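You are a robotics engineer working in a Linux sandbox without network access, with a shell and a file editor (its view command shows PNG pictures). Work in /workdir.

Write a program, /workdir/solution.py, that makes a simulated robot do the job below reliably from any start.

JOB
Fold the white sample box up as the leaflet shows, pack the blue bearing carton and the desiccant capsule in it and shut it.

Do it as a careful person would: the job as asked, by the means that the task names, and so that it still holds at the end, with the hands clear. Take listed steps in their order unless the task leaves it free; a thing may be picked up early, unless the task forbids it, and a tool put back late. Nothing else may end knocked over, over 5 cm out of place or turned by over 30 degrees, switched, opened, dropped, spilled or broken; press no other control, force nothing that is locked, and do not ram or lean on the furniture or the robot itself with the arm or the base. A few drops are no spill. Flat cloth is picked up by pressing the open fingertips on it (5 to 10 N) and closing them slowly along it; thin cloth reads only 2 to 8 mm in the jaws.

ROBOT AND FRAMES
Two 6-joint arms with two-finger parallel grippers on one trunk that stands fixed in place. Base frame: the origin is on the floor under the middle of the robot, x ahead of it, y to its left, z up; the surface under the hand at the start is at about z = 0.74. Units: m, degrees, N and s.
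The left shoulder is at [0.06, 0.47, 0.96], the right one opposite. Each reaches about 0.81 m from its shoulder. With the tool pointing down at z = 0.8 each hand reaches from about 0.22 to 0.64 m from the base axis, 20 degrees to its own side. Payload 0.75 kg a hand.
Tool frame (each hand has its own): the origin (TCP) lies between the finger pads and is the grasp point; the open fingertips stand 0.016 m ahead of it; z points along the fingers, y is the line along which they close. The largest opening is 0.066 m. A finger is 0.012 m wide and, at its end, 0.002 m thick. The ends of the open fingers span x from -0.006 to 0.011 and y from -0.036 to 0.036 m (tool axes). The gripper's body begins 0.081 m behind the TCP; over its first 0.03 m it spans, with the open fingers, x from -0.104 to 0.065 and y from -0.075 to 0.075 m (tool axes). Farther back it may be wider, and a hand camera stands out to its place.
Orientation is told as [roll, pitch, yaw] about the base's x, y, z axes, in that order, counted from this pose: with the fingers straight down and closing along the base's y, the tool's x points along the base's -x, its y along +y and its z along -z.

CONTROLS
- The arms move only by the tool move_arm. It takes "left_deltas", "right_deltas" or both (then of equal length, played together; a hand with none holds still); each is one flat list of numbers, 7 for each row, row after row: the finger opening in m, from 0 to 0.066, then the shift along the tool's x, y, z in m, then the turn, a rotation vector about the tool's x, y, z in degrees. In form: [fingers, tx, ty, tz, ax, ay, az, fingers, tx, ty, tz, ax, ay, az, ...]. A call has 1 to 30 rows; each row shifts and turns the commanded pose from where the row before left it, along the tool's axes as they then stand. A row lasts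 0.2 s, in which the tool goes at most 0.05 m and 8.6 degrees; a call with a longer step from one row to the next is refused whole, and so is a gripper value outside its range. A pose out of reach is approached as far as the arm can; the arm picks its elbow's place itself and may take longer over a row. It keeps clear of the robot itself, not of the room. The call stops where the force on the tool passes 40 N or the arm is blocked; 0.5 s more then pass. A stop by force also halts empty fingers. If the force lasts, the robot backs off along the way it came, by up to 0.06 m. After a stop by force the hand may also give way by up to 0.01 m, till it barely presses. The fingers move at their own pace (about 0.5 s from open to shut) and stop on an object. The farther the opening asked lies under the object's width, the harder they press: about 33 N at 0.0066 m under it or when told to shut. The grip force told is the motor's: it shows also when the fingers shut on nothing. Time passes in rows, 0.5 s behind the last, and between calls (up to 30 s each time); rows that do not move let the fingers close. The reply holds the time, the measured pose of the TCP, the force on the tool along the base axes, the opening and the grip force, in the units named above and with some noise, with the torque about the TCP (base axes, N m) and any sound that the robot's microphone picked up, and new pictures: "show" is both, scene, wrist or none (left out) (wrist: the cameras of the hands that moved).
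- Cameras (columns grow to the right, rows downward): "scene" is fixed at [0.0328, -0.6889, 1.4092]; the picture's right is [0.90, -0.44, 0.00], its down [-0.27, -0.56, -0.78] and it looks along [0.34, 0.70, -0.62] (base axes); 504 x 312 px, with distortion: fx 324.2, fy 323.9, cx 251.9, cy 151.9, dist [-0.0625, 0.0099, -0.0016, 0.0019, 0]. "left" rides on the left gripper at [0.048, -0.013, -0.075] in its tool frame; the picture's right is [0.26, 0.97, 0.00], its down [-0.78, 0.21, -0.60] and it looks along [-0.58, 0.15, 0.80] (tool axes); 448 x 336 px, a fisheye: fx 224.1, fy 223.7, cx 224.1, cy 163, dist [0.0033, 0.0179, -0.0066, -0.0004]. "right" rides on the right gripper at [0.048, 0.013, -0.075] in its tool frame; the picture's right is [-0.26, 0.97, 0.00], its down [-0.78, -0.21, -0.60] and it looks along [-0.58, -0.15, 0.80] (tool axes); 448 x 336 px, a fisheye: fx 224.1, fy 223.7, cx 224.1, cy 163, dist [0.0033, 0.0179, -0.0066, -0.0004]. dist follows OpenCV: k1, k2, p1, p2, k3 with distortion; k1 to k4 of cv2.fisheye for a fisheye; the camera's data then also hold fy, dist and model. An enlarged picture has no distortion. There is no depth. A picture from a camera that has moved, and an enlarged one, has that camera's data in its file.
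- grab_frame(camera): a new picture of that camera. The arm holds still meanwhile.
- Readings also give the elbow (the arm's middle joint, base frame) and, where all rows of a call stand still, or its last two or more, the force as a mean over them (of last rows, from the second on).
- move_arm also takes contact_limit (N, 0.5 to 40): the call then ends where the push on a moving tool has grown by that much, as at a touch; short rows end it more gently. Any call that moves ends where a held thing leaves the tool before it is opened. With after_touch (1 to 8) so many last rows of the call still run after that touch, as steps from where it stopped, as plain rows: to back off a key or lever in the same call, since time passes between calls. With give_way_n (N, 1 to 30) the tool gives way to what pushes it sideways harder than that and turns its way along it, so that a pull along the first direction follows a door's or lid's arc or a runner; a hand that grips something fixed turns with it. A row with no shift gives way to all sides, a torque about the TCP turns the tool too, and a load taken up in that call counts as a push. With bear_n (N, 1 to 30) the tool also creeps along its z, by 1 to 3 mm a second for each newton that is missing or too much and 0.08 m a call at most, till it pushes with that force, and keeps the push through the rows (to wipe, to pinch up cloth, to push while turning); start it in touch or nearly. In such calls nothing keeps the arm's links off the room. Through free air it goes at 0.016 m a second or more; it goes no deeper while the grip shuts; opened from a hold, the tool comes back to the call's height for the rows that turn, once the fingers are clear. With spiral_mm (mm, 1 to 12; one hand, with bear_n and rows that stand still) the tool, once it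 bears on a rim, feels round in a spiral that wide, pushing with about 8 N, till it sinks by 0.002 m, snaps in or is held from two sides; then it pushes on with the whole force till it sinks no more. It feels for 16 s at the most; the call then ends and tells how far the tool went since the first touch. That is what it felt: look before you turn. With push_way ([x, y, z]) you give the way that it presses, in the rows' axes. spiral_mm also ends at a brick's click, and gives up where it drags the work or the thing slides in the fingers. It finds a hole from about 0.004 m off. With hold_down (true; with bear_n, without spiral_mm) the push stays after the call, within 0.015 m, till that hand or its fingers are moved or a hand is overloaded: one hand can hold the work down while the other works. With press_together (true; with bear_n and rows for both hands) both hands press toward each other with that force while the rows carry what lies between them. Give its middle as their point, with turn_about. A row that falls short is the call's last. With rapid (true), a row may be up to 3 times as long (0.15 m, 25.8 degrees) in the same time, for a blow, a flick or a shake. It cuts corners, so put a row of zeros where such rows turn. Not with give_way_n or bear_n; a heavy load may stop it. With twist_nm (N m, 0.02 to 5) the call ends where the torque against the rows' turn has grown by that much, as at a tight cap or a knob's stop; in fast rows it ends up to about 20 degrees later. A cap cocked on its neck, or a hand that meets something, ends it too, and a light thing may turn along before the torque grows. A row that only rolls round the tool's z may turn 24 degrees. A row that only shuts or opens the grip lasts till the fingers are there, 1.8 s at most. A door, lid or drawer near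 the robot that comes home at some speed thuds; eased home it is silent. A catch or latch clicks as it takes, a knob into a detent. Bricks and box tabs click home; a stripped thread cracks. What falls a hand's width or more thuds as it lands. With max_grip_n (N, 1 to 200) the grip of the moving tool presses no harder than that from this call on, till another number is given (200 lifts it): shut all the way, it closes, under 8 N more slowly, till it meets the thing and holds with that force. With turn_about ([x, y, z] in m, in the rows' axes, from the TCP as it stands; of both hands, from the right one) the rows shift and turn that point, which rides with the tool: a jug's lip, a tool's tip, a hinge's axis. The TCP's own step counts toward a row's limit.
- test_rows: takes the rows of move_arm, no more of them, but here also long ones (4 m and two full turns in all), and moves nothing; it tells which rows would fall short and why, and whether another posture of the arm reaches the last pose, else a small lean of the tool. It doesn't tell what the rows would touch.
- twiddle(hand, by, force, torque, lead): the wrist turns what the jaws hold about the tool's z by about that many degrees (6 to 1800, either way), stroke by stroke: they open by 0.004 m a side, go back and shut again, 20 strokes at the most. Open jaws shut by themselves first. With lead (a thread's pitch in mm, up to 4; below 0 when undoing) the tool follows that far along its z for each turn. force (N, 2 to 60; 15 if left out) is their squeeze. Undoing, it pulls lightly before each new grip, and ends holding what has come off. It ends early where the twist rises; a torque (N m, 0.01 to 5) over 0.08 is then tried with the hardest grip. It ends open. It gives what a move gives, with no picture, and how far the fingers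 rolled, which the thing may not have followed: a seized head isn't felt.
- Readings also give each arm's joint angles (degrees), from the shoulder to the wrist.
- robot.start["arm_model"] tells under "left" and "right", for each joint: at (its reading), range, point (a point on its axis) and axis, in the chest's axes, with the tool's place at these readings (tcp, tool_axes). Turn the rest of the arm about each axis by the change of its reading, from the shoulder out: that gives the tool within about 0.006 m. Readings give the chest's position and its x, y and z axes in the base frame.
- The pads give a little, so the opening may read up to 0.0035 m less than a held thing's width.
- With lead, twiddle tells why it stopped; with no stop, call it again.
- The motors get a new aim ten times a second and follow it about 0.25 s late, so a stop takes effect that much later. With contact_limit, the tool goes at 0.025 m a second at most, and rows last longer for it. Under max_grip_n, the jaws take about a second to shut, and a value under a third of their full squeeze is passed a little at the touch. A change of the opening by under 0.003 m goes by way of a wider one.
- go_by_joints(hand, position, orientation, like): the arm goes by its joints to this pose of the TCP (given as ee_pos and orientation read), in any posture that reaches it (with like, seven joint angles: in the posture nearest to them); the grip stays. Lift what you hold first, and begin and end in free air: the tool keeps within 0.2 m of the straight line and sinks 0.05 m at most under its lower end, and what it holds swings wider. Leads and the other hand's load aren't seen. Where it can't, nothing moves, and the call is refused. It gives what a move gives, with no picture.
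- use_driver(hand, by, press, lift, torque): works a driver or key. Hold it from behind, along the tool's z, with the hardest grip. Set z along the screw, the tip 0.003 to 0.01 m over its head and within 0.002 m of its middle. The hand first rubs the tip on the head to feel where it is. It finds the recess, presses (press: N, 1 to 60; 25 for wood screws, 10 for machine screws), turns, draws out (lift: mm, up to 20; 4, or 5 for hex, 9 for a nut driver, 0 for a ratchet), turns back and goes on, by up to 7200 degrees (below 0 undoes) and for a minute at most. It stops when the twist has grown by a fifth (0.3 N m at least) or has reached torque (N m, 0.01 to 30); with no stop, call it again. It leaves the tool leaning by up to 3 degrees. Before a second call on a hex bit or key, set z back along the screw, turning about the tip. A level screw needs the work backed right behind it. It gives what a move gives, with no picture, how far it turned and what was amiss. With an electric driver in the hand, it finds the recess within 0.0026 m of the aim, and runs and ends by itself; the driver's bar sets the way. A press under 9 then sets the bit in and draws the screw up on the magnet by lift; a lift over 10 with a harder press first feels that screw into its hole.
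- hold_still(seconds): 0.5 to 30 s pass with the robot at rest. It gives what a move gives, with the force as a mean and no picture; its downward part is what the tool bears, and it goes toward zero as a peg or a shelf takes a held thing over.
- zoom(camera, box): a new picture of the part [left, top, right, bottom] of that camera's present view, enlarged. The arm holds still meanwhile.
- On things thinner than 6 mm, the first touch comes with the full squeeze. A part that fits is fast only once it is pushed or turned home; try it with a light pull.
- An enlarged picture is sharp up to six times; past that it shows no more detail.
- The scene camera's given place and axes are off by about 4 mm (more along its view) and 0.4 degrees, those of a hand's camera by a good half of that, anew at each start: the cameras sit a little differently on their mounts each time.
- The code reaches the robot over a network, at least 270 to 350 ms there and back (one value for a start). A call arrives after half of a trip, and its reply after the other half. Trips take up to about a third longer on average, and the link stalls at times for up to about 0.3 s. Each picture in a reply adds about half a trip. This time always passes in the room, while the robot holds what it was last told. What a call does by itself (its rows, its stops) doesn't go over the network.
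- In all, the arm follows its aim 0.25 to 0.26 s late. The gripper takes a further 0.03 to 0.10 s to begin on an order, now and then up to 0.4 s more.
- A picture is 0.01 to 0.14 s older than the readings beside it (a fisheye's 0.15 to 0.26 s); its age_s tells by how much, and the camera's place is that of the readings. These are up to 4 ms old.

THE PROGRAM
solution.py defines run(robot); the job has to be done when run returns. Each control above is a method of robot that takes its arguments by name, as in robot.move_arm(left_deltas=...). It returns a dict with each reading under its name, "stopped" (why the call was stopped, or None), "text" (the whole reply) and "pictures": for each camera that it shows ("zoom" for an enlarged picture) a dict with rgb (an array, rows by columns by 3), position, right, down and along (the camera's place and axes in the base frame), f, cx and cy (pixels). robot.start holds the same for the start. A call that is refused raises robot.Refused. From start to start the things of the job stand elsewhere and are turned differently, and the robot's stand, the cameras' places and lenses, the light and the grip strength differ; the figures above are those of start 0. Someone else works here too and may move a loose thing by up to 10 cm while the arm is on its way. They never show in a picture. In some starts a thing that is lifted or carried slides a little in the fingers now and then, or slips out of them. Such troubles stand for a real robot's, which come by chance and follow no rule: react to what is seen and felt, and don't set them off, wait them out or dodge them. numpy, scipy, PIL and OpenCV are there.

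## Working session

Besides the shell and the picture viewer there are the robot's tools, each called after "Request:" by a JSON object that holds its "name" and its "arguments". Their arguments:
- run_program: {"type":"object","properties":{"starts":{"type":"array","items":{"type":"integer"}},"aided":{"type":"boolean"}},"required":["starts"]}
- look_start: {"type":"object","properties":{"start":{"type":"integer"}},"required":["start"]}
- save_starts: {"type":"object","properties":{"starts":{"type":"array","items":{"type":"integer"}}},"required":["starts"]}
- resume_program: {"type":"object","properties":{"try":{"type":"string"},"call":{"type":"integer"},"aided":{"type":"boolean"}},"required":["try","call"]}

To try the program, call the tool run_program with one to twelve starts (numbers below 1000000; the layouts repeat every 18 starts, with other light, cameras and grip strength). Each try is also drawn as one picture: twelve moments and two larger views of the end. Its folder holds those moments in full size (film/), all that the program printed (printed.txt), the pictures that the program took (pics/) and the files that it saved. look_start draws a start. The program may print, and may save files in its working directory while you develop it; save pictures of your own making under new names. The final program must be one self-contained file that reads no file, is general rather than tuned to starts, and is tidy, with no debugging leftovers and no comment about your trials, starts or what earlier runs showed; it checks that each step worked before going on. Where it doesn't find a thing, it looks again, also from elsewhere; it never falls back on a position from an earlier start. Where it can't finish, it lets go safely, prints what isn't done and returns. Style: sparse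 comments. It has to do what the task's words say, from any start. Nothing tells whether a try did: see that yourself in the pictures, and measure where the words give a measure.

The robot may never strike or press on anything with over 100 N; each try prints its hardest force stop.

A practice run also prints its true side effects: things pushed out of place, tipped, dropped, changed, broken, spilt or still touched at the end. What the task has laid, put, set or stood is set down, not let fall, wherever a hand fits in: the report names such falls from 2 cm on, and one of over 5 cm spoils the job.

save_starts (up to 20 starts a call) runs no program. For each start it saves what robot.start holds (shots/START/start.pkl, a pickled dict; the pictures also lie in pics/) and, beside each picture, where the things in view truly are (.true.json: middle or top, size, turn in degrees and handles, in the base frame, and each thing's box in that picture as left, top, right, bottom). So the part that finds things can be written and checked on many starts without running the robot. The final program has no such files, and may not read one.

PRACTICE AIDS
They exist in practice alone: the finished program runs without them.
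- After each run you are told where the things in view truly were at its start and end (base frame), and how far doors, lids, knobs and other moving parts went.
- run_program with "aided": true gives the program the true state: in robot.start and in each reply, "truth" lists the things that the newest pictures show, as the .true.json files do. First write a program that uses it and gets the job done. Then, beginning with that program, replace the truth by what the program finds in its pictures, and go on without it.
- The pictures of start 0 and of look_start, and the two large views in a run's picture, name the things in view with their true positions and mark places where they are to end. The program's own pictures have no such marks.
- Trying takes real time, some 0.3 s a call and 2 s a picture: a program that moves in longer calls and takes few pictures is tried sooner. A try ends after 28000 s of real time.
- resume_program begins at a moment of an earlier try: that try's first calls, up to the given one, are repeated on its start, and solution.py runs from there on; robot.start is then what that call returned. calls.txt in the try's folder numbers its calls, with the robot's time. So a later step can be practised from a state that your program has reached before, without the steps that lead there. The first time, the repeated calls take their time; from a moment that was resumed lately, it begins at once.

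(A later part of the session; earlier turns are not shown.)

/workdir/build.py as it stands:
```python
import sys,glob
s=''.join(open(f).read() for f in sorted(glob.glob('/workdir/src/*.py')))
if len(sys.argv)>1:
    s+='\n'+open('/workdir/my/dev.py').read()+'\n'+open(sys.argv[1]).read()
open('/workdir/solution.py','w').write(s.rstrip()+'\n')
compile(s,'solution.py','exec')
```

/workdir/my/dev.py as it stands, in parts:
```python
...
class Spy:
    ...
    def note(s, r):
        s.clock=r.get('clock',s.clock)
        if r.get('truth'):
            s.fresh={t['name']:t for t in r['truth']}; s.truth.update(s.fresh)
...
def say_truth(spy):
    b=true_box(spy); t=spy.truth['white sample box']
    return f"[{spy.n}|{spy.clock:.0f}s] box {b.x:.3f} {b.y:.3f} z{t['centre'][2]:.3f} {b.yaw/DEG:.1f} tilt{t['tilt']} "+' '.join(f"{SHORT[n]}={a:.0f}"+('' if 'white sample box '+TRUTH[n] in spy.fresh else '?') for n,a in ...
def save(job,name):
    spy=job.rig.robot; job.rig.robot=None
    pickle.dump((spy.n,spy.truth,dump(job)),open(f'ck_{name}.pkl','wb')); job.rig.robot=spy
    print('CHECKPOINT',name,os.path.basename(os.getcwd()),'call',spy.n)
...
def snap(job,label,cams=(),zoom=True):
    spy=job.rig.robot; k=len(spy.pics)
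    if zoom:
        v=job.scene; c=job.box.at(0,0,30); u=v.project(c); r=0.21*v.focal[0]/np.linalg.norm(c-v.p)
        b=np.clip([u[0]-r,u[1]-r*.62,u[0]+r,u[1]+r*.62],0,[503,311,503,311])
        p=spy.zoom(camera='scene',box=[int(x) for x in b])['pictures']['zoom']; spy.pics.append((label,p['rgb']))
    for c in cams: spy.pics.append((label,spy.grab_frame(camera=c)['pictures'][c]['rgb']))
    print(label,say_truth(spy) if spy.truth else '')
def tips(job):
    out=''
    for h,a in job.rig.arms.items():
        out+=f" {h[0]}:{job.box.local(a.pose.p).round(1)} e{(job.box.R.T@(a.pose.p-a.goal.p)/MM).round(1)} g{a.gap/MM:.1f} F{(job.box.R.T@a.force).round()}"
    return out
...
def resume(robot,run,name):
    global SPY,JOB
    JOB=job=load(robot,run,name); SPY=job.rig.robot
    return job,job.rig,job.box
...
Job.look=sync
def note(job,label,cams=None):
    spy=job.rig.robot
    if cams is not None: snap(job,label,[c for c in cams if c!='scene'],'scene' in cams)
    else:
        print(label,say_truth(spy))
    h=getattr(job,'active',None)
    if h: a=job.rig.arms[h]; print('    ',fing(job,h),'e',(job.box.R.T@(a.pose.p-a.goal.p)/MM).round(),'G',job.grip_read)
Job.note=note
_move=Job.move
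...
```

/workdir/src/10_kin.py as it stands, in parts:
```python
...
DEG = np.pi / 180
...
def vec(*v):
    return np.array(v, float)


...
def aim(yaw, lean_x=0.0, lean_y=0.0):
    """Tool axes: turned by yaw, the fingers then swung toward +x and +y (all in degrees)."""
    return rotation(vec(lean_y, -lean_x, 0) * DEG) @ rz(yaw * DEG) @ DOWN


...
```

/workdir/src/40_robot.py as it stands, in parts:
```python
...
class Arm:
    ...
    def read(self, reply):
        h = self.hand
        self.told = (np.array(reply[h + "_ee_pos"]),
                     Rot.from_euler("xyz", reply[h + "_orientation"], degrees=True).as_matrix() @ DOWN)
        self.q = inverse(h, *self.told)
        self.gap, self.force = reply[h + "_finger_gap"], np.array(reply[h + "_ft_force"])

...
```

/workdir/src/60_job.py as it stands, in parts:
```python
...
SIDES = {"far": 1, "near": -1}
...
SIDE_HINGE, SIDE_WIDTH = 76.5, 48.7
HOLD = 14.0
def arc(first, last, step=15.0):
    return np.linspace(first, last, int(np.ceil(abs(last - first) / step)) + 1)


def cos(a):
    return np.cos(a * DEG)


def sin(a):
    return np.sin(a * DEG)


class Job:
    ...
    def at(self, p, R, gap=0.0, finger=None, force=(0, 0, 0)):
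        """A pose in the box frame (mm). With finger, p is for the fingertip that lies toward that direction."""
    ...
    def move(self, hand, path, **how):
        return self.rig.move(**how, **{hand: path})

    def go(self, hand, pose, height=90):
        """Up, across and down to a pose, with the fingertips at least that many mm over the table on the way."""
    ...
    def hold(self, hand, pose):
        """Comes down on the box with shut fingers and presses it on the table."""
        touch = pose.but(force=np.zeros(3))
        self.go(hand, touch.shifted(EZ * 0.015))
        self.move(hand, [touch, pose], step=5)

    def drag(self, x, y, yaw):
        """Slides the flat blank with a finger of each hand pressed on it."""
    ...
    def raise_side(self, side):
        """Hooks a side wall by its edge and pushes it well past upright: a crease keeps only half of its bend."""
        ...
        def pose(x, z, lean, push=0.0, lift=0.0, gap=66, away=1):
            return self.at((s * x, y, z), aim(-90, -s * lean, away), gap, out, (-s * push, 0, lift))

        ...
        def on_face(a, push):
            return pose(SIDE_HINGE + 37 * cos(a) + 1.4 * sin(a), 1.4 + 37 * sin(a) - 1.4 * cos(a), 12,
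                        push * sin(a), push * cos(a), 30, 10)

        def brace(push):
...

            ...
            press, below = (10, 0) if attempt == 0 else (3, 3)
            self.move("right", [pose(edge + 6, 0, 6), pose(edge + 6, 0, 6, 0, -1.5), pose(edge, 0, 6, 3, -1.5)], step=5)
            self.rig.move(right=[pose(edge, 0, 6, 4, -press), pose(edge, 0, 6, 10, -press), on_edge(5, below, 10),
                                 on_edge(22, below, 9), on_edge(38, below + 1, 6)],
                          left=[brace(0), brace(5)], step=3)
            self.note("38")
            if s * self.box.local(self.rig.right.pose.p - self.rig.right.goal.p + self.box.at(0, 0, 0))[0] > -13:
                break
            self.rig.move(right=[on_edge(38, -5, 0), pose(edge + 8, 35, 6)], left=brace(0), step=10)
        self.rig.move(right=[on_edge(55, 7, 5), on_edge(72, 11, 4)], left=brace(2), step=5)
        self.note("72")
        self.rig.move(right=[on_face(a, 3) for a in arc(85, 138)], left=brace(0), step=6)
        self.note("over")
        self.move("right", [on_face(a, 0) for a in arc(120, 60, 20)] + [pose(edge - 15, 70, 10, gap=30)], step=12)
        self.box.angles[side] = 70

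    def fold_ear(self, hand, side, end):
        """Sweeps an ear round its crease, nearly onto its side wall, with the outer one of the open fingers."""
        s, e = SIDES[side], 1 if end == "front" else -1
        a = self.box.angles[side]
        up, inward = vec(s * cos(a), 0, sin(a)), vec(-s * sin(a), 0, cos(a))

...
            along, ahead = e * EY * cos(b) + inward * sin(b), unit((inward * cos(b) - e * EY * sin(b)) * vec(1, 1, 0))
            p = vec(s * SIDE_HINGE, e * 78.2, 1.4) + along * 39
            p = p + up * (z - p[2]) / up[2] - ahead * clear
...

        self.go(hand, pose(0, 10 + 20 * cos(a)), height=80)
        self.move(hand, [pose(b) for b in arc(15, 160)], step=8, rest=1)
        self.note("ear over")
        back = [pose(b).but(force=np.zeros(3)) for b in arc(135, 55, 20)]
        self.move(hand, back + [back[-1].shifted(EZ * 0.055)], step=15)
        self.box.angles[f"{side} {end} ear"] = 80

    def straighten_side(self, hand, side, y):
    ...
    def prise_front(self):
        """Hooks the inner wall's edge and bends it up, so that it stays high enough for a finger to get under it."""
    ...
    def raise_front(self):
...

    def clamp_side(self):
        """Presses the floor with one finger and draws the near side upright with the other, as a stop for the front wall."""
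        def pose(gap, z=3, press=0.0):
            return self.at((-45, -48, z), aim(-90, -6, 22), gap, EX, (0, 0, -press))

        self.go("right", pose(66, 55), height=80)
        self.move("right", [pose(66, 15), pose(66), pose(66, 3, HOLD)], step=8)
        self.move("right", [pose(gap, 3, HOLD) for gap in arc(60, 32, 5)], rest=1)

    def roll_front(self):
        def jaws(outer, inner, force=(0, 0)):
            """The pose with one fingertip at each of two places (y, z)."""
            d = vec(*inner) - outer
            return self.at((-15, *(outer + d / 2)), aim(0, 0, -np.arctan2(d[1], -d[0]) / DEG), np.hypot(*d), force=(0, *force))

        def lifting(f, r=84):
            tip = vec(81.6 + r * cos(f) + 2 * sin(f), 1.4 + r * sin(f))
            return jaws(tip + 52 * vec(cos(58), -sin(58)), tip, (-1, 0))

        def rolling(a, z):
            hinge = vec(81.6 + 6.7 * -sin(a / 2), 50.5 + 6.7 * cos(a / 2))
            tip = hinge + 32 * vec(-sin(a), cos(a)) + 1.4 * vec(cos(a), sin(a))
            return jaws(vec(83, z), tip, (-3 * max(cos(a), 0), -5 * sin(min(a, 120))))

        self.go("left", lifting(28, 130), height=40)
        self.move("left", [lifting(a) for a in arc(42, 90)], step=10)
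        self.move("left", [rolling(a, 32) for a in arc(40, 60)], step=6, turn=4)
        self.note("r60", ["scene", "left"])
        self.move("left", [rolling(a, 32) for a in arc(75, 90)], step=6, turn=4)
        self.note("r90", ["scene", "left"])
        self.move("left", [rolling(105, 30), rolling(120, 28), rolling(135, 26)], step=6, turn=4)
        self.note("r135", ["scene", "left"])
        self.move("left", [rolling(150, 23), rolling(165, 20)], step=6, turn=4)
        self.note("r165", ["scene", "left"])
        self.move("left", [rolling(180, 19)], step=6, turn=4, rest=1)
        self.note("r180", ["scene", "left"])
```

```bash
cd /workdir
python3 - <<'E'
s=open('src/60_job.py').read()
s=s.replace('''            return pose(SIDE_HINGE + 37 * cos(a) + 1.4 * sin(a), 1.4 + 37 * sin(a) - 1.4 * cos(a), 12,
                        push * sin(a), push * cos(a), 30, 10)''','''            return pose(SIDE_HINGE + 39 * cos(a) + 1.4 * sin(a), 1.4 + 39 * sin(a) - 1.4 * cos(a),
                        np.interp(a, [120, 160], [12, 0]), push * sin(a), push * cos(a), 30, 8)''')
s=s.replace('''left=brace(0), step=10)
''','''left=brace(0), step=10)
            self.look()
''')
s=s.replace('''        self.rig.move(right=[on_face(a, 3) for a in arc(85, 138)], left=brace(0), step=6)
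        self.note("over")
        self.move("right", [on_face(a, 0) for a in arc(120, 60, 20)] + [pose(edge - 15, 70, 10, gap=30)], step=12)
        self.box.angles[side] = 70
''','''        for top, push in ((148, 7), (160, 13)):
            self.rig.move(right=[on_face(a, 3) for a in arc(85, 135)] + [on_face(top, push)], left=brace(0), step=8, rest=1)
            self.note("over")
            self.move("right", [on_face(a, 0) for a in arc(130, 65, 22)], step=12)
        self.move("right", pose(edge - 20, 70, 10, gap=30))
        self.box.angles[side] = 82
''')
s=s.replace('''        self.go(hand, pose(0, 10 + 20 * cos(a)), height=80)
        self.move(hand, [pose(b) for b in arc(15, 160)], step=8, rest=1)''','''        start = min(self.box.angles[f"{side} {end} ear"], 45)
        self.go(hand, pose(start, 11 + 20 * cos(a)), height=75)
        self.move(hand, [pose(b) for b in arc(start + 10, 160)], step=8, rest=1)''')
i=s.index('    def clamp_side')
s=s[:i]+'''    def roll_front(self):
        def jaws(outer, inner, force=(0, 0)):
            """The pose with one fingertip at each of two places (y, z)."""
            d = vec(*inner) - outer
            return self.at((0, *(outer + d / 2)), aim(0, 0, -np.arctan2(d[1], -d[0]) / DEG), np.hypot(*d), force=(0, *force))

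        def way(a):
            return vec(cos(a), sin(a))

        def lifting(f, r=84):
            tip = vec(81.6, 1.4) + r * way(f) + 2 * way(f - 90)
            return jaws(tip + 52 * way(-58), tip, (-1, 0))

        def rolling(a):
            """a is the bend of the wall's top and the inner wall together, f the angle at which the wall is kept."""
            f = np.interp(a, [55, 85, 140, 170], [91, 82, 82, 90])
            foot = vec(81.6, 1.4)
            tip = foot + 49.1 * way(f) + 6.7 * way(f + a / 2) + 32 * way(f + a) + 1.4 * way(f + a - 90)
            wall = foot + np.interp(a, [90, 180], [34, 18]) * way(f) + 2 * way(f - 90)
            return jaws(wall, tip, (np.interp(a, [40, 80], [-3, 0]), -5 * sin(min(a, 120))))

        self.go("left", lifting(28, 130), height=40)
        self.move("left", [lifting(a) for a in arc(42, 90)], step=10)
        for a, b in ((40, 60), (72, 90), (100, 115), (125, 140), (150, 165), (173, 180)):
            self.move("left", [rolling(a), rolling(b)], step=6, turn=4)
            self.note(f"r{b}", ["left"] if b > 100 else None)
'''
open('src/60_job.py','w').write(s)
E
cat > my/e2.py <<'E'
def experiment(robot):
    job,rig,box=resume(robot,'039','drag'); job.look()
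    job.raise_side('near'); job.look()
    job.drag(0.338,-0.07,0); job.look()
    job.raise_side('far'); job.look()
    save(job,'far')
    job.go('left',job.at((0,120,90),aim(90,0,-15)))
    job.hold('right',job.at((0,-45,3),aim(0,0,30),force=(0,0,-HOLD)))
    for side in SIDES:
        job.fold_ear('left',side,'front'); job.look()
    for side in ('near','far'):
        job.straighten_side('left',side,35); job.look()
    save(job,'straight')
    job.prise_front(); job.look()
    job.raise_front(); job.note('front',['scene']); job.look()
    save(job,'front')
    if job.box.angles['front']<30: return
    job.roll_front()
    save(job,'roll')
E
python3 - <<'E'
s=open('/workdir/my/dev.py').read()
i=s.index('def note(job'); j=s.index('Job.note=note')
s=s[:i]+'''def note(job,label,cams=None):
    if cams is not None: snap(job,label,[c for c in cams if c!='scene'],'scene' in cams)
    open('log.txt','a').write(f'^{label}\\n')
'''+s[j:]
s=s.replace("    print(label,say_truth(spy) if spy.truth else '')\ndef tips","def tips")
open('/workdir/my/dev.py','w').write(s)
E
cat > my/log.sh <<'E'
#!/bin/bash
# compact log of the newest (or given) run
d=${2:-$(ls -d runs/* | tail -1)}
grep -v '>go \[' $d/log.txt | tr '\n' '~' | sed 's/~\^/ ^/g' | tr '~' '\n' | tail -${1:-30} | sed -E 's/ z0\.74[0-3]//; s/ tilt0//; s/ [fn]BE=-?[01]\?? / /g; s/ [fn]BE=-?[01]\?? / /g; s/\[ +/[/g; s/  +/ /g; s/ \|[lr] \[[^|]*F\[([^]]*)\]//; s/box 0//; s/\|[0-9]+s\]/]/' | cut -c1-220
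E
python3 build.py my/e2.py; LIM=10 LX=.4925 python3 my/mock.py 3
```

```text
  ! raise_side:698 hands=10(l:rail r:lens)
  ! raise_side:698 hands=1(l:rail r:lens)
  ! _mv:912<raise_side:700 hands=8(l:rail r:lens)
CHECKPOINT far mock call 64
CHECKPOINT straight mock call 79
CHECKPOINT front mock call 87
  ! _mv:912<roll_front:786 box=-12(l:root+ b:inner)
  ! _mv:912<roll_front:786 box=-10(l:root+ b:inner)
  ! _mv:912<roll_front:786 box=4(l:root+ b:inner)
CHECKPOINT roll mock call 95
clock 175
```

```bash
cd /workdir; ls; ls src my; wc -l src/*.py my/*.py; cat src/60_job.py
```

```text
build.py
my
pics
runs
shots
solution.py
src
start0
my:
__pycache__
a.png
b.png
blank.png
boxm.py
cal.pkl
cal.py
cal10.pkl
cal2.py
dev.py
e1.py
e2.py
e3.py
fit0.py
geo.py
hys.py
hys2.py
kin.py
leaf.py
lib.py
log.sh
mock.png
mock.py
mont.py
old_rock.py
sheet.png
t.py
tab.py
tab2.py
v.py

src:
10_kin.py
20_model.py
30_cam.py
35_hand.py
40_robot.py
60_job.py
  105 src/10_kin.py
  107 src/20_model.py
  225 src/30_cam.py
   33 src/35_hand.py
  121 src/40_robot.py
  196 src/60_job.py
   39 my/boxm.py
   21 my/cal.py
   27 my/cal2.py
  140 my/dev.py
   13 my/e1.py
   19 my/e2.py
    7 my/e3.py
   58 my/fit0.py
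   19 my/geo.py
   24 my/hys.py
   17 my/hys2.py
   41 my/kin.py
   15 my/leaf.py
   12 my/lib.py
   97 my/mock.py
   14 my/mont.py
  135 my/old_rock.py
    5 my/t.py
   12 my/tab.py
   15 my/tab2.py
   20 my/v.py
 1537 total
# ---------------------------------------------------------------- the job

SIDES = {"far": 1, "near": -1}
OWN_SIDE = {"left": 1, "right": -1}
SIDE_HINGE, SIDE_WIDTH = 76.5, 48.7
HOLD = 14.0


def arc(first, last, step=15.0):
    return np.linspace(first, last, int(np.ceil(abs(last - first) / step)) + 1)


def cos(a):
    return np.cos(a * DEG)


def sin(a):
    return np.sin(a * DEG)


class Job:
    def __init__(self, robot):
        self.rig = Rig(robot)
        self.box = None

    def at(self, p, R, gap=0.0, finger=None, force=(0, 0, 0)):
        """A pose in the box frame (mm). With finger, p is for the fingertip that lies toward that direction."""
        p = vec(*p)
        if finger is not None:
            p = p - R[:, 1] * np.sign(R[:, 1] @ finger) * gap / 2
        if p[2] - abs(R[2, 1]) * gap / 2 < -2:
            raise Trouble("a fingertip would be under the table")
        return Pose(self.box.at(*p), self.box.R @ R, gap * MM, self.box.R @ vec(*force))

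    def move(self, hand, path, **how):
        return self.rig.move(**how, **{hand: path})

    def go(self, hand, pose, height=90):
        """Up, across and down to a pose, with the fingertips at least that many mm over the table on the way."""
        here = self.rig.arms[hand].goal.but(force=np.zeros(3))
        z = max(TABLE + height * MM, min(here.p[2], pose.p[2]))
        rise, over = [q.shifted(EZ * max(0, z - q.p[2])) for q in (here, pose)]
        arm = self.rig.arms[hand]
        midway = rise.toward(over, 0.5).but(R=forward(hand, (arm.joints(rise) + arm.joints(over)) / 2)[1])
        self.move(hand, [here, rise, midway, over, pose], free=True)

    def stand_by(self, hand):
        s = OWN_SIDE[hand]
        self.go(hand, Pose((0.3, s * 0.27, TABLE + 0.2), aim(0), OPEN))

    def hold(self, hand, pose):
        """Comes down on the box with shut fingers and presses it on the table."""
        touch = pose.but(force=np.zeros(3))
        self.go(hand, touch.shifted(EZ * 0.015))
        self.move(hand, [touch, pose], step=5)

    def drag(self, x, y, yaw):
        """Slides the flat blank with a finger of each hand pressed on it."""
        spots = {"left": ((0, 105), aim(90, 0, -25)), "right": ((0, -150), aim(0, 0, 15))}
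        for hand, (p, R) in spots.items():
            self.go(hand, self.at((*p, 18), R))
        press = lambda force: {h: self.at((*p, 3), R, force=(0, 0, -force)) for h, (p, R) in spots.items()}
        self.rig.move(step=5, **press(0))
        self.rig.move(**press(7))
        start, goal, paths = vec(self.box.x, self.box.y, self.box.yaw), vec(x, y, yaw * DEG), []
        for t in np.linspace(0, 1, 5)[1:]:
            self.box.x, self.box.y, self.box.yaw = start + (goal - start) * t
            paths.append(press(7))
        self.rig.move(step=10, turn=3, rest=1, **{h: [p[h] for p in paths] for h in HANDS})
        self.rig.move(step=10, **{h: [press(0)[h], press(0)[h].shifted(EZ * 0.03)] for h in HANDS})

    def raise_side(self, side):
        """Hooks a side wall by its edge and pushes it well past upright: a crease keeps only half of its bend."""
        s, y = SIDES[side], -5
        out = s * EX

        def pose(x, z, lean, push=0.0, lift=0.0, gap=66, away=1):
            return self.at((s * x, y, z), aim(-90, -s * lean, away), gap, out, (-s * push, 0, lift))

        def on_edge(a, below, push):
            return pose(SIDE_HINGE + SIDE_WIDTH * cos(a) - below * 0.2, SIDE_WIDTH * sin(a) - below, 6, push, min(a / 6, 2))

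        def on_face(a, push):
            return pose(SIDE_HINGE + 39 * cos(a) + 1.4 * sin(a), 1.4 + 39 * sin(a) - 1.4 * cos(a),
                        np.interp(a, [120, 160], [12, 0]), push * sin(a), push * cos(a), 30, 8)

        def brace(push):
            return self.at((-s * 22, 25, 3), aim(0, 0, -40), force=(s * push, 0, -HOLD))

        edge = SIDE_HINGE + SIDE_WIDTH
        self.go("right", pose(edge + 6, 15, 6), height=60)
        self.hold("left", brace(0))
        for attempt in range(4):
            press, below = (10, 0) if attempt == 0 else (3, 3)
            self.move("right", [pose(edge + 6, 0, 6), pose(edge + 6, 0, 6, 0, -1.5), pose(edge, 0, 6, 3, -1.5)], step=5)
            self.rig.move(right=[pose(edge, 0, 6, 4, -press), pose(edge, 0, 6, 10, -press), on_edge(5, below, 10),
                                 on_edge(22, below, 9), on_edge(38, below + 1, 6)],
                          left=[brace(0), brace(5)], step=3)
            self.note("38")
            if s * self.box.local(self.rig.right.pose.p - self.rig.right.goal.p + self.box.at(0, 0, 0))[0] > -13:
                break
            self.rig.move(right=[on_edge(38, -5, 0), pose(edge + 8, 35, 6)], left=brace(0), step=10)
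            self.look()
        self.rig.move(right=[on_edge(55, 7, 5), on_edge(72, 11, 4)], left=brace(2), step=5)
        self.note("72")
        for top, push in ((148, 7), (160, 13)):
            self.rig.move(right=[on_face(a, 3) for a in arc(85, 135)] + [on_face(top, push)], left=brace(0), step=8, rest=1)
            self.note("over")
            self.move("right", [on_face(a, 0) for a in arc(130, 65, 22)], step=12)
        self.move("right", pose(edge - 20, 70, 10, gap=30))
        self.box.angles[side] = 82

    def fold_ear(self, hand, side, end):
        """Sweeps an ear round its crease, nearly onto its side wall, with the outer one of the open fingers."""
        s, e = SIDES[side], 1 if end == "front" else -1
        a = self.box.angles[side]
        up, inward = vec(s * cos(a), 0, sin(a)), vec(-s * sin(a), 0, cos(a))

        def pose(b, clear=5.0, z=29):
            along, ahead = e * EY * cos(b) + inward * sin(b), unit((inward * cos(b) - e * EY * sin(b)) * vec(1, 1, 0))
            p = vec(s * SIDE_HINGE, e * 78.2, 1.4) + along * 39
            p = p + up * (z - p[2]) / up[2] - ahead * clear
            return self.at(p, aim(90 * e, -s * np.interp(b, [0, 130], [8, -3]), -(16 + 7 * s) * e), 40, s * EX, ahead * (b > 0))

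        start = min(self.box.angles[f"{side} {end} ear"], 45)
        self.go(hand, pose(start, 11 + 20 * cos(a)), height=75)
        self.move(hand, [pose(b) for b in arc(start + 10, 160)], step=8, rest=1)
        self.note("ear over")
        back = [pose(b).but(force=np.zeros(3)) for b in arc(135, 55, 20)]
        self.move(hand, back + [back[-1].shifted(EZ * 0.055)], step=15)
        self.box.angles[f"{side} {end} ear"] = 80

    def straighten_side(self, hand, side, y):
        s, a = SIDES[side], self.box.angles[side]

        def pose(x, push=0.0):
            return self.at((s * x, y, 32), aim(90 * np.sign(y), -s * 6, -(16 + 7 * s) * np.sign(y)), 45, s * EX, (-s * push, 0, 0))

        clear = SIDE_HINGE + SIDE_WIDTH * cos(a) + 9
        self.go(hand, pose(clear), height=75)
        self.move(hand, [pose(81, 2)], step=8, rest=1)
        self.move(hand, [pose(clear - 6), pose(clear - 6).shifted(EZ * 0.05)], step=12)

    def prise_front(self):
        """Hooks the inner wall's edge and bends it up, so that it stays high enough for a finger to get under it."""
        def pose(y, z, push=0.0, lift=0.0):
            return self.at((0, 185.9 + y, z), aim(0, 0, -10), 66, EY, (0, -push, lift))

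        self.go("left", pose(7, 15), height=75)
        self.move("left", [pose(7, 0), pose(7, 0, 0, -1.5), pose(0, 0, 3, -1.5)], step=5)
        self.move("left", [pose(0, 0, 4, -8), pose(0, 0, 7, -8), pose(0, 3, 7)] +
                  [pose(52 * cos(a) - 52, 52 * sin(a) - 1, 7 - a / 15, 1) for a in arc(15, 60)], step=4)
        self.note("prised")
        self.move("left", [pose(-5, 35), pose(25, 30)], step=8)

    def raise_front(self):
        def pose(y, z, push=0.0, lift=0.0):
            return self.at((0, y, z), aim(0, 0, -54), 66, EY, (0, -push, lift))

        def swung(f, r, force=0.0):
            return pose(81.6 + r * cos(f), 1.4 + r * sin(f), force * sin(f), force * cos(f))

        self.go("left", pose(212, 12), height=25)
        self.move("left", [pose(205, 2), pose(174, 2), pose(168, 11, 1, 1), pose(155, 20, 2, 1)], step=5)
        self.note("under")
        self.move("left", [swung(f, 60, 2) for f in arc(28, 94)], step=8)
        self.note("90")
        self.move("left", [swung(60, 62), swung(35, 70), swung(18, 125), swung(25, 140)], step=15)
        self.box.angles["front"] = 45

    def roll_front(self):
        def jaws(outer, inner, force=(0, 0)):
            """The pose with one fingertip at each of two places (y, z)."""
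            d = vec(*inner) - outer
            return self.at((0, *(outer + d / 2)), aim(0, 0, -np.arctan2(d[1], -d[0]) / DEG), np.hypot(*d), force=(0, *force))

        def way(a):
            return vec(cos(a), sin(a))

        def lifting(f, r=84):
            tip = vec(81.6, 1.4) + r * way(f) + 2 * way(f - 90)
            return jaws(tip + 52 * way(-58), tip, (-1, 0))

        def rolling(a):
            """a is the bend of the wall's top and the inner wall together, f the angle at which the wall is kept."""
            f = np.interp(a, [55, 85, 140, 170], [91, 82, 82, 90])
            foot = vec(81.6, 1.4)
            tip = foot + 49.1 * way(f) + 6.7 * way(f + a / 2) + 32 * way(f + a) + 1.4 * way(f + a - 90)
            wall = foot + np.interp(a, [90, 180], [34, 18]) * way(f) + 2 * way(f - 90)
            return jaws(wall, tip, (np.interp(a, [40, 80], [-3, 0]), -5 * sin(min(a, 120))))

        self.go("left", lifting(28, 130), height=40)
        self.move("left", [lifting(a) for a in arc(42, 90)], step=10)
        for a, b in ((40, 60), (72, 90), (100, 115), (125, 140), (150, 165), (173, 180)):
            self.move("left", [rolling(a), rolling(b)], step=6, turn=4)
            self.note(f"r{b}", ["left"] if b > 100 else None)
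```

```bash
cd /workdir; cat src/10_kin.py src/20_model.py src/40_robot.py; cat my/e2.py
```

```text
"""Fold the sample box as its leaflet shows, pack the carton and the capsule, and shut it."""
import copy

import cv2
import numpy as np
from scipy.ndimage import map_coordinates
from scipy.spatial.transform import Rotation as Rot

MM = 0.001
DEG = np.pi / 180
TABLE = 0.74
OPEN = 0.066
HANDS = ("left", "right")
TIP = np.array([3.8, 0, 16.0]) * MM
EX, EY, EZ = np.eye(3)


class Trouble(Exception):
    pass


# ---------------------------------------------------------------- geometry

def vec(*v):
    return np.array(v, float)


def unit(v):
    return np.asarray(v, float) / (np.linalg.norm(v) + 1e-12)


def rx(a):
    c, s = np.cos(a), np.sin(a)
    return np.array([[1, 0, 0], [0, c, -s], [0, s, c]])


def ry(a):
    c, s = np.cos(a), np.sin(a)
    return np.array([[c, 0, s], [0, 1, 0], [-s, 0, c]])


def rz(a):
    c, s = np.cos(a), np.sin(a)
    return np.array([[c, -s, 0], [s, c, 0], [0, 0, 1]])


def rotation(v):
    return cv2.Rodrigues(np.asarray(v, float))[0]


def rotvec(R):
    return Rot.from_matrix(R).as_rotvec()


def wrap(a, period=2 * np.pi):
    return (a + period / 2) % period - period / 2


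DOWN = np.diag([-1.0, 1.0, -1.0])


def aim(yaw, lean_x=0.0, lean_y=0.0):
    """Tool axes: turned by yaw, the fingers then swung toward +x and +y (all in degrees)."""
    return rotation(vec(lean_y, -lean_x, 0) * DEG) @ rz(yaw * DEG) @ DOWN


# ---------------------------------------------------------------- arm kinematics

UPPER, FORE, WRIST = np.hypot(0.06, 0.3), 0.3, 0.2
UPPER_BEND = np.arctan2(0.06, 0.3)
LINK_TO_TOOL = np.array([[0, 0, 1.0], [0, 1, 0], [-1, 0, 0]])
SHOULDER = {"left": vec(0.06, 0.47, 0.96), "right": vec(0.06, -0.47, 0.96)}
JOINT_RANGE = np.array([[-170, 170], [-100, 66], [17, 174], [-170, 170], [6, 122], [-170, 170]]) * DEG


def forward(hand, q):
    """TCP, tool axes, and the axis and a point of each joint."""
    A = rz(q[0])
    shoulder = SHOULDER[hand]
    elbow = shoulder + (A @ ry(q[1] + UPPER_BEND))[:, 2] * UPPER
    B = A @ ry(q[1] + q[2] - np.pi / 2)
    wrist = elbow + B[:, 0] * FORE
    C = B @ rx(q[3])
    D = C @ ry(q[4])
    axes = np.array([A[:, 2], A[:, 1], A[:, 1], B[:, 0], C[:, 1], D[:, 0]])
    points = np.array([shoulder, shoulder, elbow, wrist, wrist, wrist])
    return wrist + D[:, 0] * WRIST, D @ rx(q[5]) @ LINK_TO_TOOL, axes, points


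def inverse(hand, p, R):
    """Joint angles with the elbow up; the arm is stretched toward a pose that is too far."""
    d = p - R[:, 2] * WRIST - SHOULDER[hand]
    heading, out = np.arctan2(d[1], d[0]), np.hypot(d[0], d[1])
    span = np.clip(np.hypot(out, d[2]), 0.05, UPPER + FORE - 1e-6)
    lift = np.arctan2(out, d[2]) - np.arccos((UPPER ** 2 + span ** 2 - FORE ** 2) / (2 * UPPER * span)) - UPPER_BEND
    bend = np.pi - np.arccos((UPPER ** 2 + FORE ** 2 - span ** 2) / (2 * UPPER * FORE)) + UPPER_BEND
    M = (rz(heading) @ ry(lift + bend - np.pi / 2)).T @ R @ LINK_TO_TOOL.T
    return vec(heading, lift, bend, np.arctan2(M[1, 0], -M[2, 0]), np.arccos(np.clip(M[0, 0], -1, 1)),
               np.arctan2(M[0, 1], M[0, 2]))


def in_range(q):
    return bool(np.all(q >= JOINT_RANGE[:, 0]) and np.all(q <= JOINT_RANGE[:, 1]))


# ---------------------------------------------------------------- the blank
# Box frame: origin on the table under the middle of the floor panel, y toward the rolled front wall,
# x toward the "far" side wall. Outlines are in mm, anticlockwise.

HALF = 1.4 * MM


def mirrored(points):
    return [(-x, y) for x, y in points[::-1]]


def both_halves(points):
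    return points + mirrored(points)


def make_panels():
    """name: (parent, point on the hinge, hinge axis, outline)"""
    panels = {
        "floor": (None, (0, 0), (1, 0), both_halves([(76.5, -81.6), (76.5, 81.6)])),
        "front": ("floor", (0, 81.6), (1, 0), both_halves([(76.5, 81.6), (77.8, 87.7), (77.8, 131.7), (73.6, 131.7)])),
        "top": ("front", (0, 130.7), (1, 0), both_halves([(73.6, 131.7), (73.5, 137.4)])),
        "inner": ("top", (0, 137.4), (1, 0), both_halves(
            [(73.5, 137.4), (70.7, 185.9), (59.7, 185.9), (57.5, 188.9), (26.6, 188.9), (24.2, 185.9)])),
        "back": ("floor", (0, -81.6), (-1, 0), both_halves([(72.4, -131.2), (76.2, -131.2), (76.2, -81.6)])),
        "lid": ("back", (0, -130.7), (-1, 0), both_halves(
            [(67, -284.6), (72.4, -284.6), (72.4, -277.5), (72.4, -137.5), (72.4, -131.2)])),
        "flap": ("lid", (0, -283.6), (-1, 0), both_halves([(55.1, -324.7), (67, -284.6)])),
    }
    for side, s in (("far", 1), ("near", -1)):
        flip = list if s > 0 else mirrored
        panels[side] = ("floor", (76.5 * s, 0), (0, -s), flip(
            [(76.5, -79), (80.2, -79), (123.3, -79), (125.2, -79), (125.2, 79), (123.3, 79), (80.2, 79), (76.5, 79)]))
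        panels[side + " front ear"] = (side, (0, 78.2), (1, 0), flip(
            [(80.2, 79), (123.3, 79), (123.3, 119.5), (113.4, 139.3), (80.2, 139.3)]))
        panels[side + " back ear"] = (side, (0, -78.2), (-1, 0), flip(
            [(80.2, -134.2), (113.3, -134.2), (123.3, -114.3), (123.3, -79), (80.2, -79)]))
        panels[side + " wing"] = ("lid", (71.9 * s, 0), (0, -s), flip(
            [(72.4, -277.5), (112.6, -261), (112.6, -181.8), (104.9, -166.2), (96.7, -153.5), (88, -144),
             (80, -138.7), (72.4, -137.5)]))
    return {name: (parent, vec(*pivot, 0) * MM, vec(*axis, 0), np.array(outline) * MM)
            for name, (parent, pivot, axis, outline) in panels.items()}


PANELS = make_panels()
NAMES = list(PANELS)
HINGES = NAMES[1:]
SLOTS = [np.array([(a, 73.7), (a, 78.7), (b, 78.7), (b, 73.7)]) * MM for a, b in ((23.5, 60.6), (-60.6, -23.5))]


def within(outline, p):
    return cv2.pointPolygonTest((outline / MM).astype(np.float32), (float(p[0] / MM), float(p[1] / MM)), False) > 0


def sample_edges(step=4 * MM):
    """Points along all outlines: panel, place, outward normal, and the panel across a crease (-1 at a cut)."""
    found = []
    for k, name in enumerate(NAMES):
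        for outline in [PANELS[name][3]] + (SLOTS if name == "floor" else []):
            for a, b in zip(outline, np.roll(outline, -1, 0)):
                length = np.linalg.norm(b - a)
                if length < 7 * MM:
                    continue
                along = (b - a) / length
                out = vec(along[1], -along[0])
                n = max(1, int((length - 3 * MM) / step))
                for s in (np.arange(n) + 0.5) / n * (length - 3 * MM) + 1.5 * MM:
                    p = a + s * along
                    across = [j for j, m in enumerate(NAMES) if j != k and within(PANELS[m][3], p + out * 0.6 * MM)]
                    found.append((k, [*p, 0], [*out, 0], across[0] if across else -1))
    return [np.array(column) for column in zip(*found)]


EDGE_PANEL, EDGE_POINT, EDGE_OUT, EDGE_ACROSS = sample_edges()


class Box:
    """Place of the box on the table and the angle of each crease (degrees)."""

    def __init__(self, x=0.0, y=0.0, yaw=0.0, angles=None):
        self.x, self.y, self.yaw = x, y, yaw
        self.angles = dict.fromkeys(HINGES, 0.0) | (angles or {})

    def copy(self, angles=None):
        return Box(self.x, self.y, self.yaw, self.angles | (angles or {}))

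    @property
    def R(self):
        return rz(self.yaw)

    def at(self, x, y, z):
        """A point given in mm in the box frame, in the base frame."""
        return vec(self.x, self.y, TABLE) + self.R @ vec(x, y, z) * MM

    def local(self, p):
        return self.R.T @ (p - vec(self.x, self.y, TABLE)) / MM

    def frames(self):
        """For each panel, what carries a point of the flat blank's mid-plane to the base frame."""
        frames = {"floor": (self.R, vec(self.x, self.y, TABLE + HALF))}
        for name in HINGES:
            parent, pivot, axis, _ = PANELS[name]
            R, t = frames[parent]
            turn = rotation(axis * self.angles[name] * DEG)
            frames[name] = (R @ turn, t + R @ (pivot - turn @ pivot))
        return frames


# ---------------------------------------------------------------- moving the arms

PLAY = vec(0.08, 0.7, 0.45, 0.15, 0.25, 0.22) * DEG
SAG = vec(0, 0.28, 0.08, 0.25, 0, -0.05) * DEG
STIFFNESS = vec(45, 230, 200, 12, 37, 10)


class Pose:
    """Where the point between the fingertips is to be, the tool's axes, the opening and the push (N)."""

    def __init__(self, p, R, gap, force=(0, 0, 0)):
        self.p, self.R, self.gap, self.force = np.array(p, float), R, gap, np.array(force, float)

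    def but(self, **changes):
        return Pose(**(vars(self) | changes))

    def shifted(self, d):
        return self.but(p=self.p + d)

    def toward(self, other, t):
        return Pose(self.p + (other.p - self.p) * t, rotation(rotvec(other.R @ self.R.T) * t) @ self.R,
                    other.gap, self.force + (other.force - self.force) * t)


class Arm:
    """Turns true poses into rows, allowing for the readings' offsets and the joints' play and softness."""

    def __init__(self, hand, calibration, reply):
        self.hand, self.calibration = hand, calibration
        self.read(reply)
        self.sag = SAG.copy()
        self.resync()

    def read(self, reply):
        h = self.hand
        self.told = (np.array(reply[h + "_ee_pos"]),
                     Rot.from_euler("xyz", reply[h + "_orientation"], degrees=True).as_matrix() @ DOWN)
        self.q = inverse(h, *self.told)
        self.gap, self.force = reply[h + "_finger_gap"], np.array(reply[h + "_ft_force"])

    def resync(self):
        self.commanded = self.told
        self.lag = np.zeros(6)
        self.wanted = self.q
        self.goal = self.pose

    @property
    def pose(self):
        p, R = forward(self.hand, self.q + self.calibration.offsets(self.hand))[:2]
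        return Pose(p + R @ TIP, R, self.gap)

    def joints(self, pose):
        return inverse(self.hand, pose.p - pose.R @ TIP, pose.R) - self.calibration.offsets(self.hand)

    def reaches(self, pose):
        return in_range(self.joints(pose))

    def row(self, pose):
        q = self.joints(pose)
        if not in_range(q):
            raise Trouble(f"the {self.hand} hand cannot reach {pose.p.round(3)}")
        self.lag = np.clip(self.lag + 3 * (q - self.wanted), -PLAY, PLAY)
        _, _, axes, points = forward(self.hand, q)
        give = np.cross(axes, pose.p - points) @ pose.force / STIFFNESS
        p, R = forward(self.hand, q + self.lag - self.sag + give)[:2]
        p0, R0 = self.commanded
        shift, turn = R0.T @ (p - p0), rotvec(R0.T @ R)
        scale = min(1.0, 0.048 / (np.linalg.norm(shift) + 1e-9), 8.4 * DEG / (np.linalg.norm(turn) + 1e-9))
        shift, turn = shift * scale, turn * scale
        self.commanded, self.wanted, self.goal = (p0 + R0 @ shift, R0 @ rotation(turn)), q, pose
        return [float(v) for v in (np.clip(pose.gap, 0, OPEN), *shift, *turn / DEG)]

    def learn(self):
        """After a move through free air: takes up a share of what the joints fell short by."""
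        self.sag += 0.4 * np.clip(self.q - self.wanted, -0.6 * DEG, 0.6 * DEG)


class Rig:
    def __init__(self, robot):
        self.robot = robot
        self.calibration = Calibration()
        self.arms = {h: Arm(h, self.calibration, robot.start) for h in HANDS}
        self.left, self.right = self.arms["left"], self.arms["right"]

    def take(self, reply):
        for arm in self.arms.values():
            arm.read(reply)
        return reply

    def move(self, step=30.0, turn=7.0, rest=0, free=False, grip=None, **paths):
        """Takes each named hand through its poses, by at most step mm and turn degrees a row."""
        paths = {h: path if isinstance(path, list) else [path] for h, path in paths.items()}
        rows = {h: [] for h in paths}
        for k in range(max(map(len, paths.values()))):
            legs = {h: (self.arms[h].goal, path[min(k, len(path) - 1)]) for h, path in paths.items()}
            n = int(np.ceil(max(max(np.linalg.norm(b.p - a.p) / MM / step, np.linalg.norm(b.force - a.force) / 4,
                                    np.linalg.norm(rotvec(b.R @ a.R.T)) / DEG / turn, 0.5)
                                for a, b in legs.values()) - 1e-6))
            for h, (a, b) in legs.items():
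                rows[h] += [self.arms[h].row(a.toward(b, (i + 1) / n)) for i in range(n)]
        for h in paths:
            rows[h] += [self.arms[h].row(self.arms[h].goal) for _ in range(rest)]
        for first in range(0, len(next(iter(rows.values()))), 30):
            call = {h + "_deltas": sum(r[first:first + 30], []) for h, r in rows.items()}
            reply = self.take(self.robot.move_arm(**call, **({"max_grip_n": grip} if grip else {})))
            if reply["stopped"]:
                for h in paths:
                    self.arms[h].resync()
                raise Trouble(reply["stopped"])
        if free:
            for h in paths:
                self.arms[h].learn()
        return reply

    def view(self, camera, picture=None):
        view = View(picture or self.robot.grab_frame(camera=camera)["pictures"][camera])
        if camera in HANDS:
            view.hand, view.q = camera, self.arms[camera].q
        return self.calibration.place(view)


def experiment(robot):
    job,rig,box=resume(robot,'039','drag'); job.look()
    job.raise_side('near'); job.look()
    job.drag(0.338,-0.07,0); job.look()
    job.raise_side('far'); job.look()
    save(job,'far')
    job.go('left',job.at((0,120,90),aim(90,0,-15)))
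    job.hold('right',job.at((0,-45,3),aim(0,0,30),force=(0,0,-HOLD)))
    for side in SIDES:
        job.fold_ear('left',side,'front'); job.look()
    for side in ('near','far'):
        job.straighten_side('left',side,35); job.look()
    save(job,'straight')
    job.prise_front(); job.look()
    job.raise_front(); job.note('front',['scene']); job.look()
    save(job,'front')
    if job.box.angles['front']<30: return
    job.roll_front()
    save(job,'roll')
```

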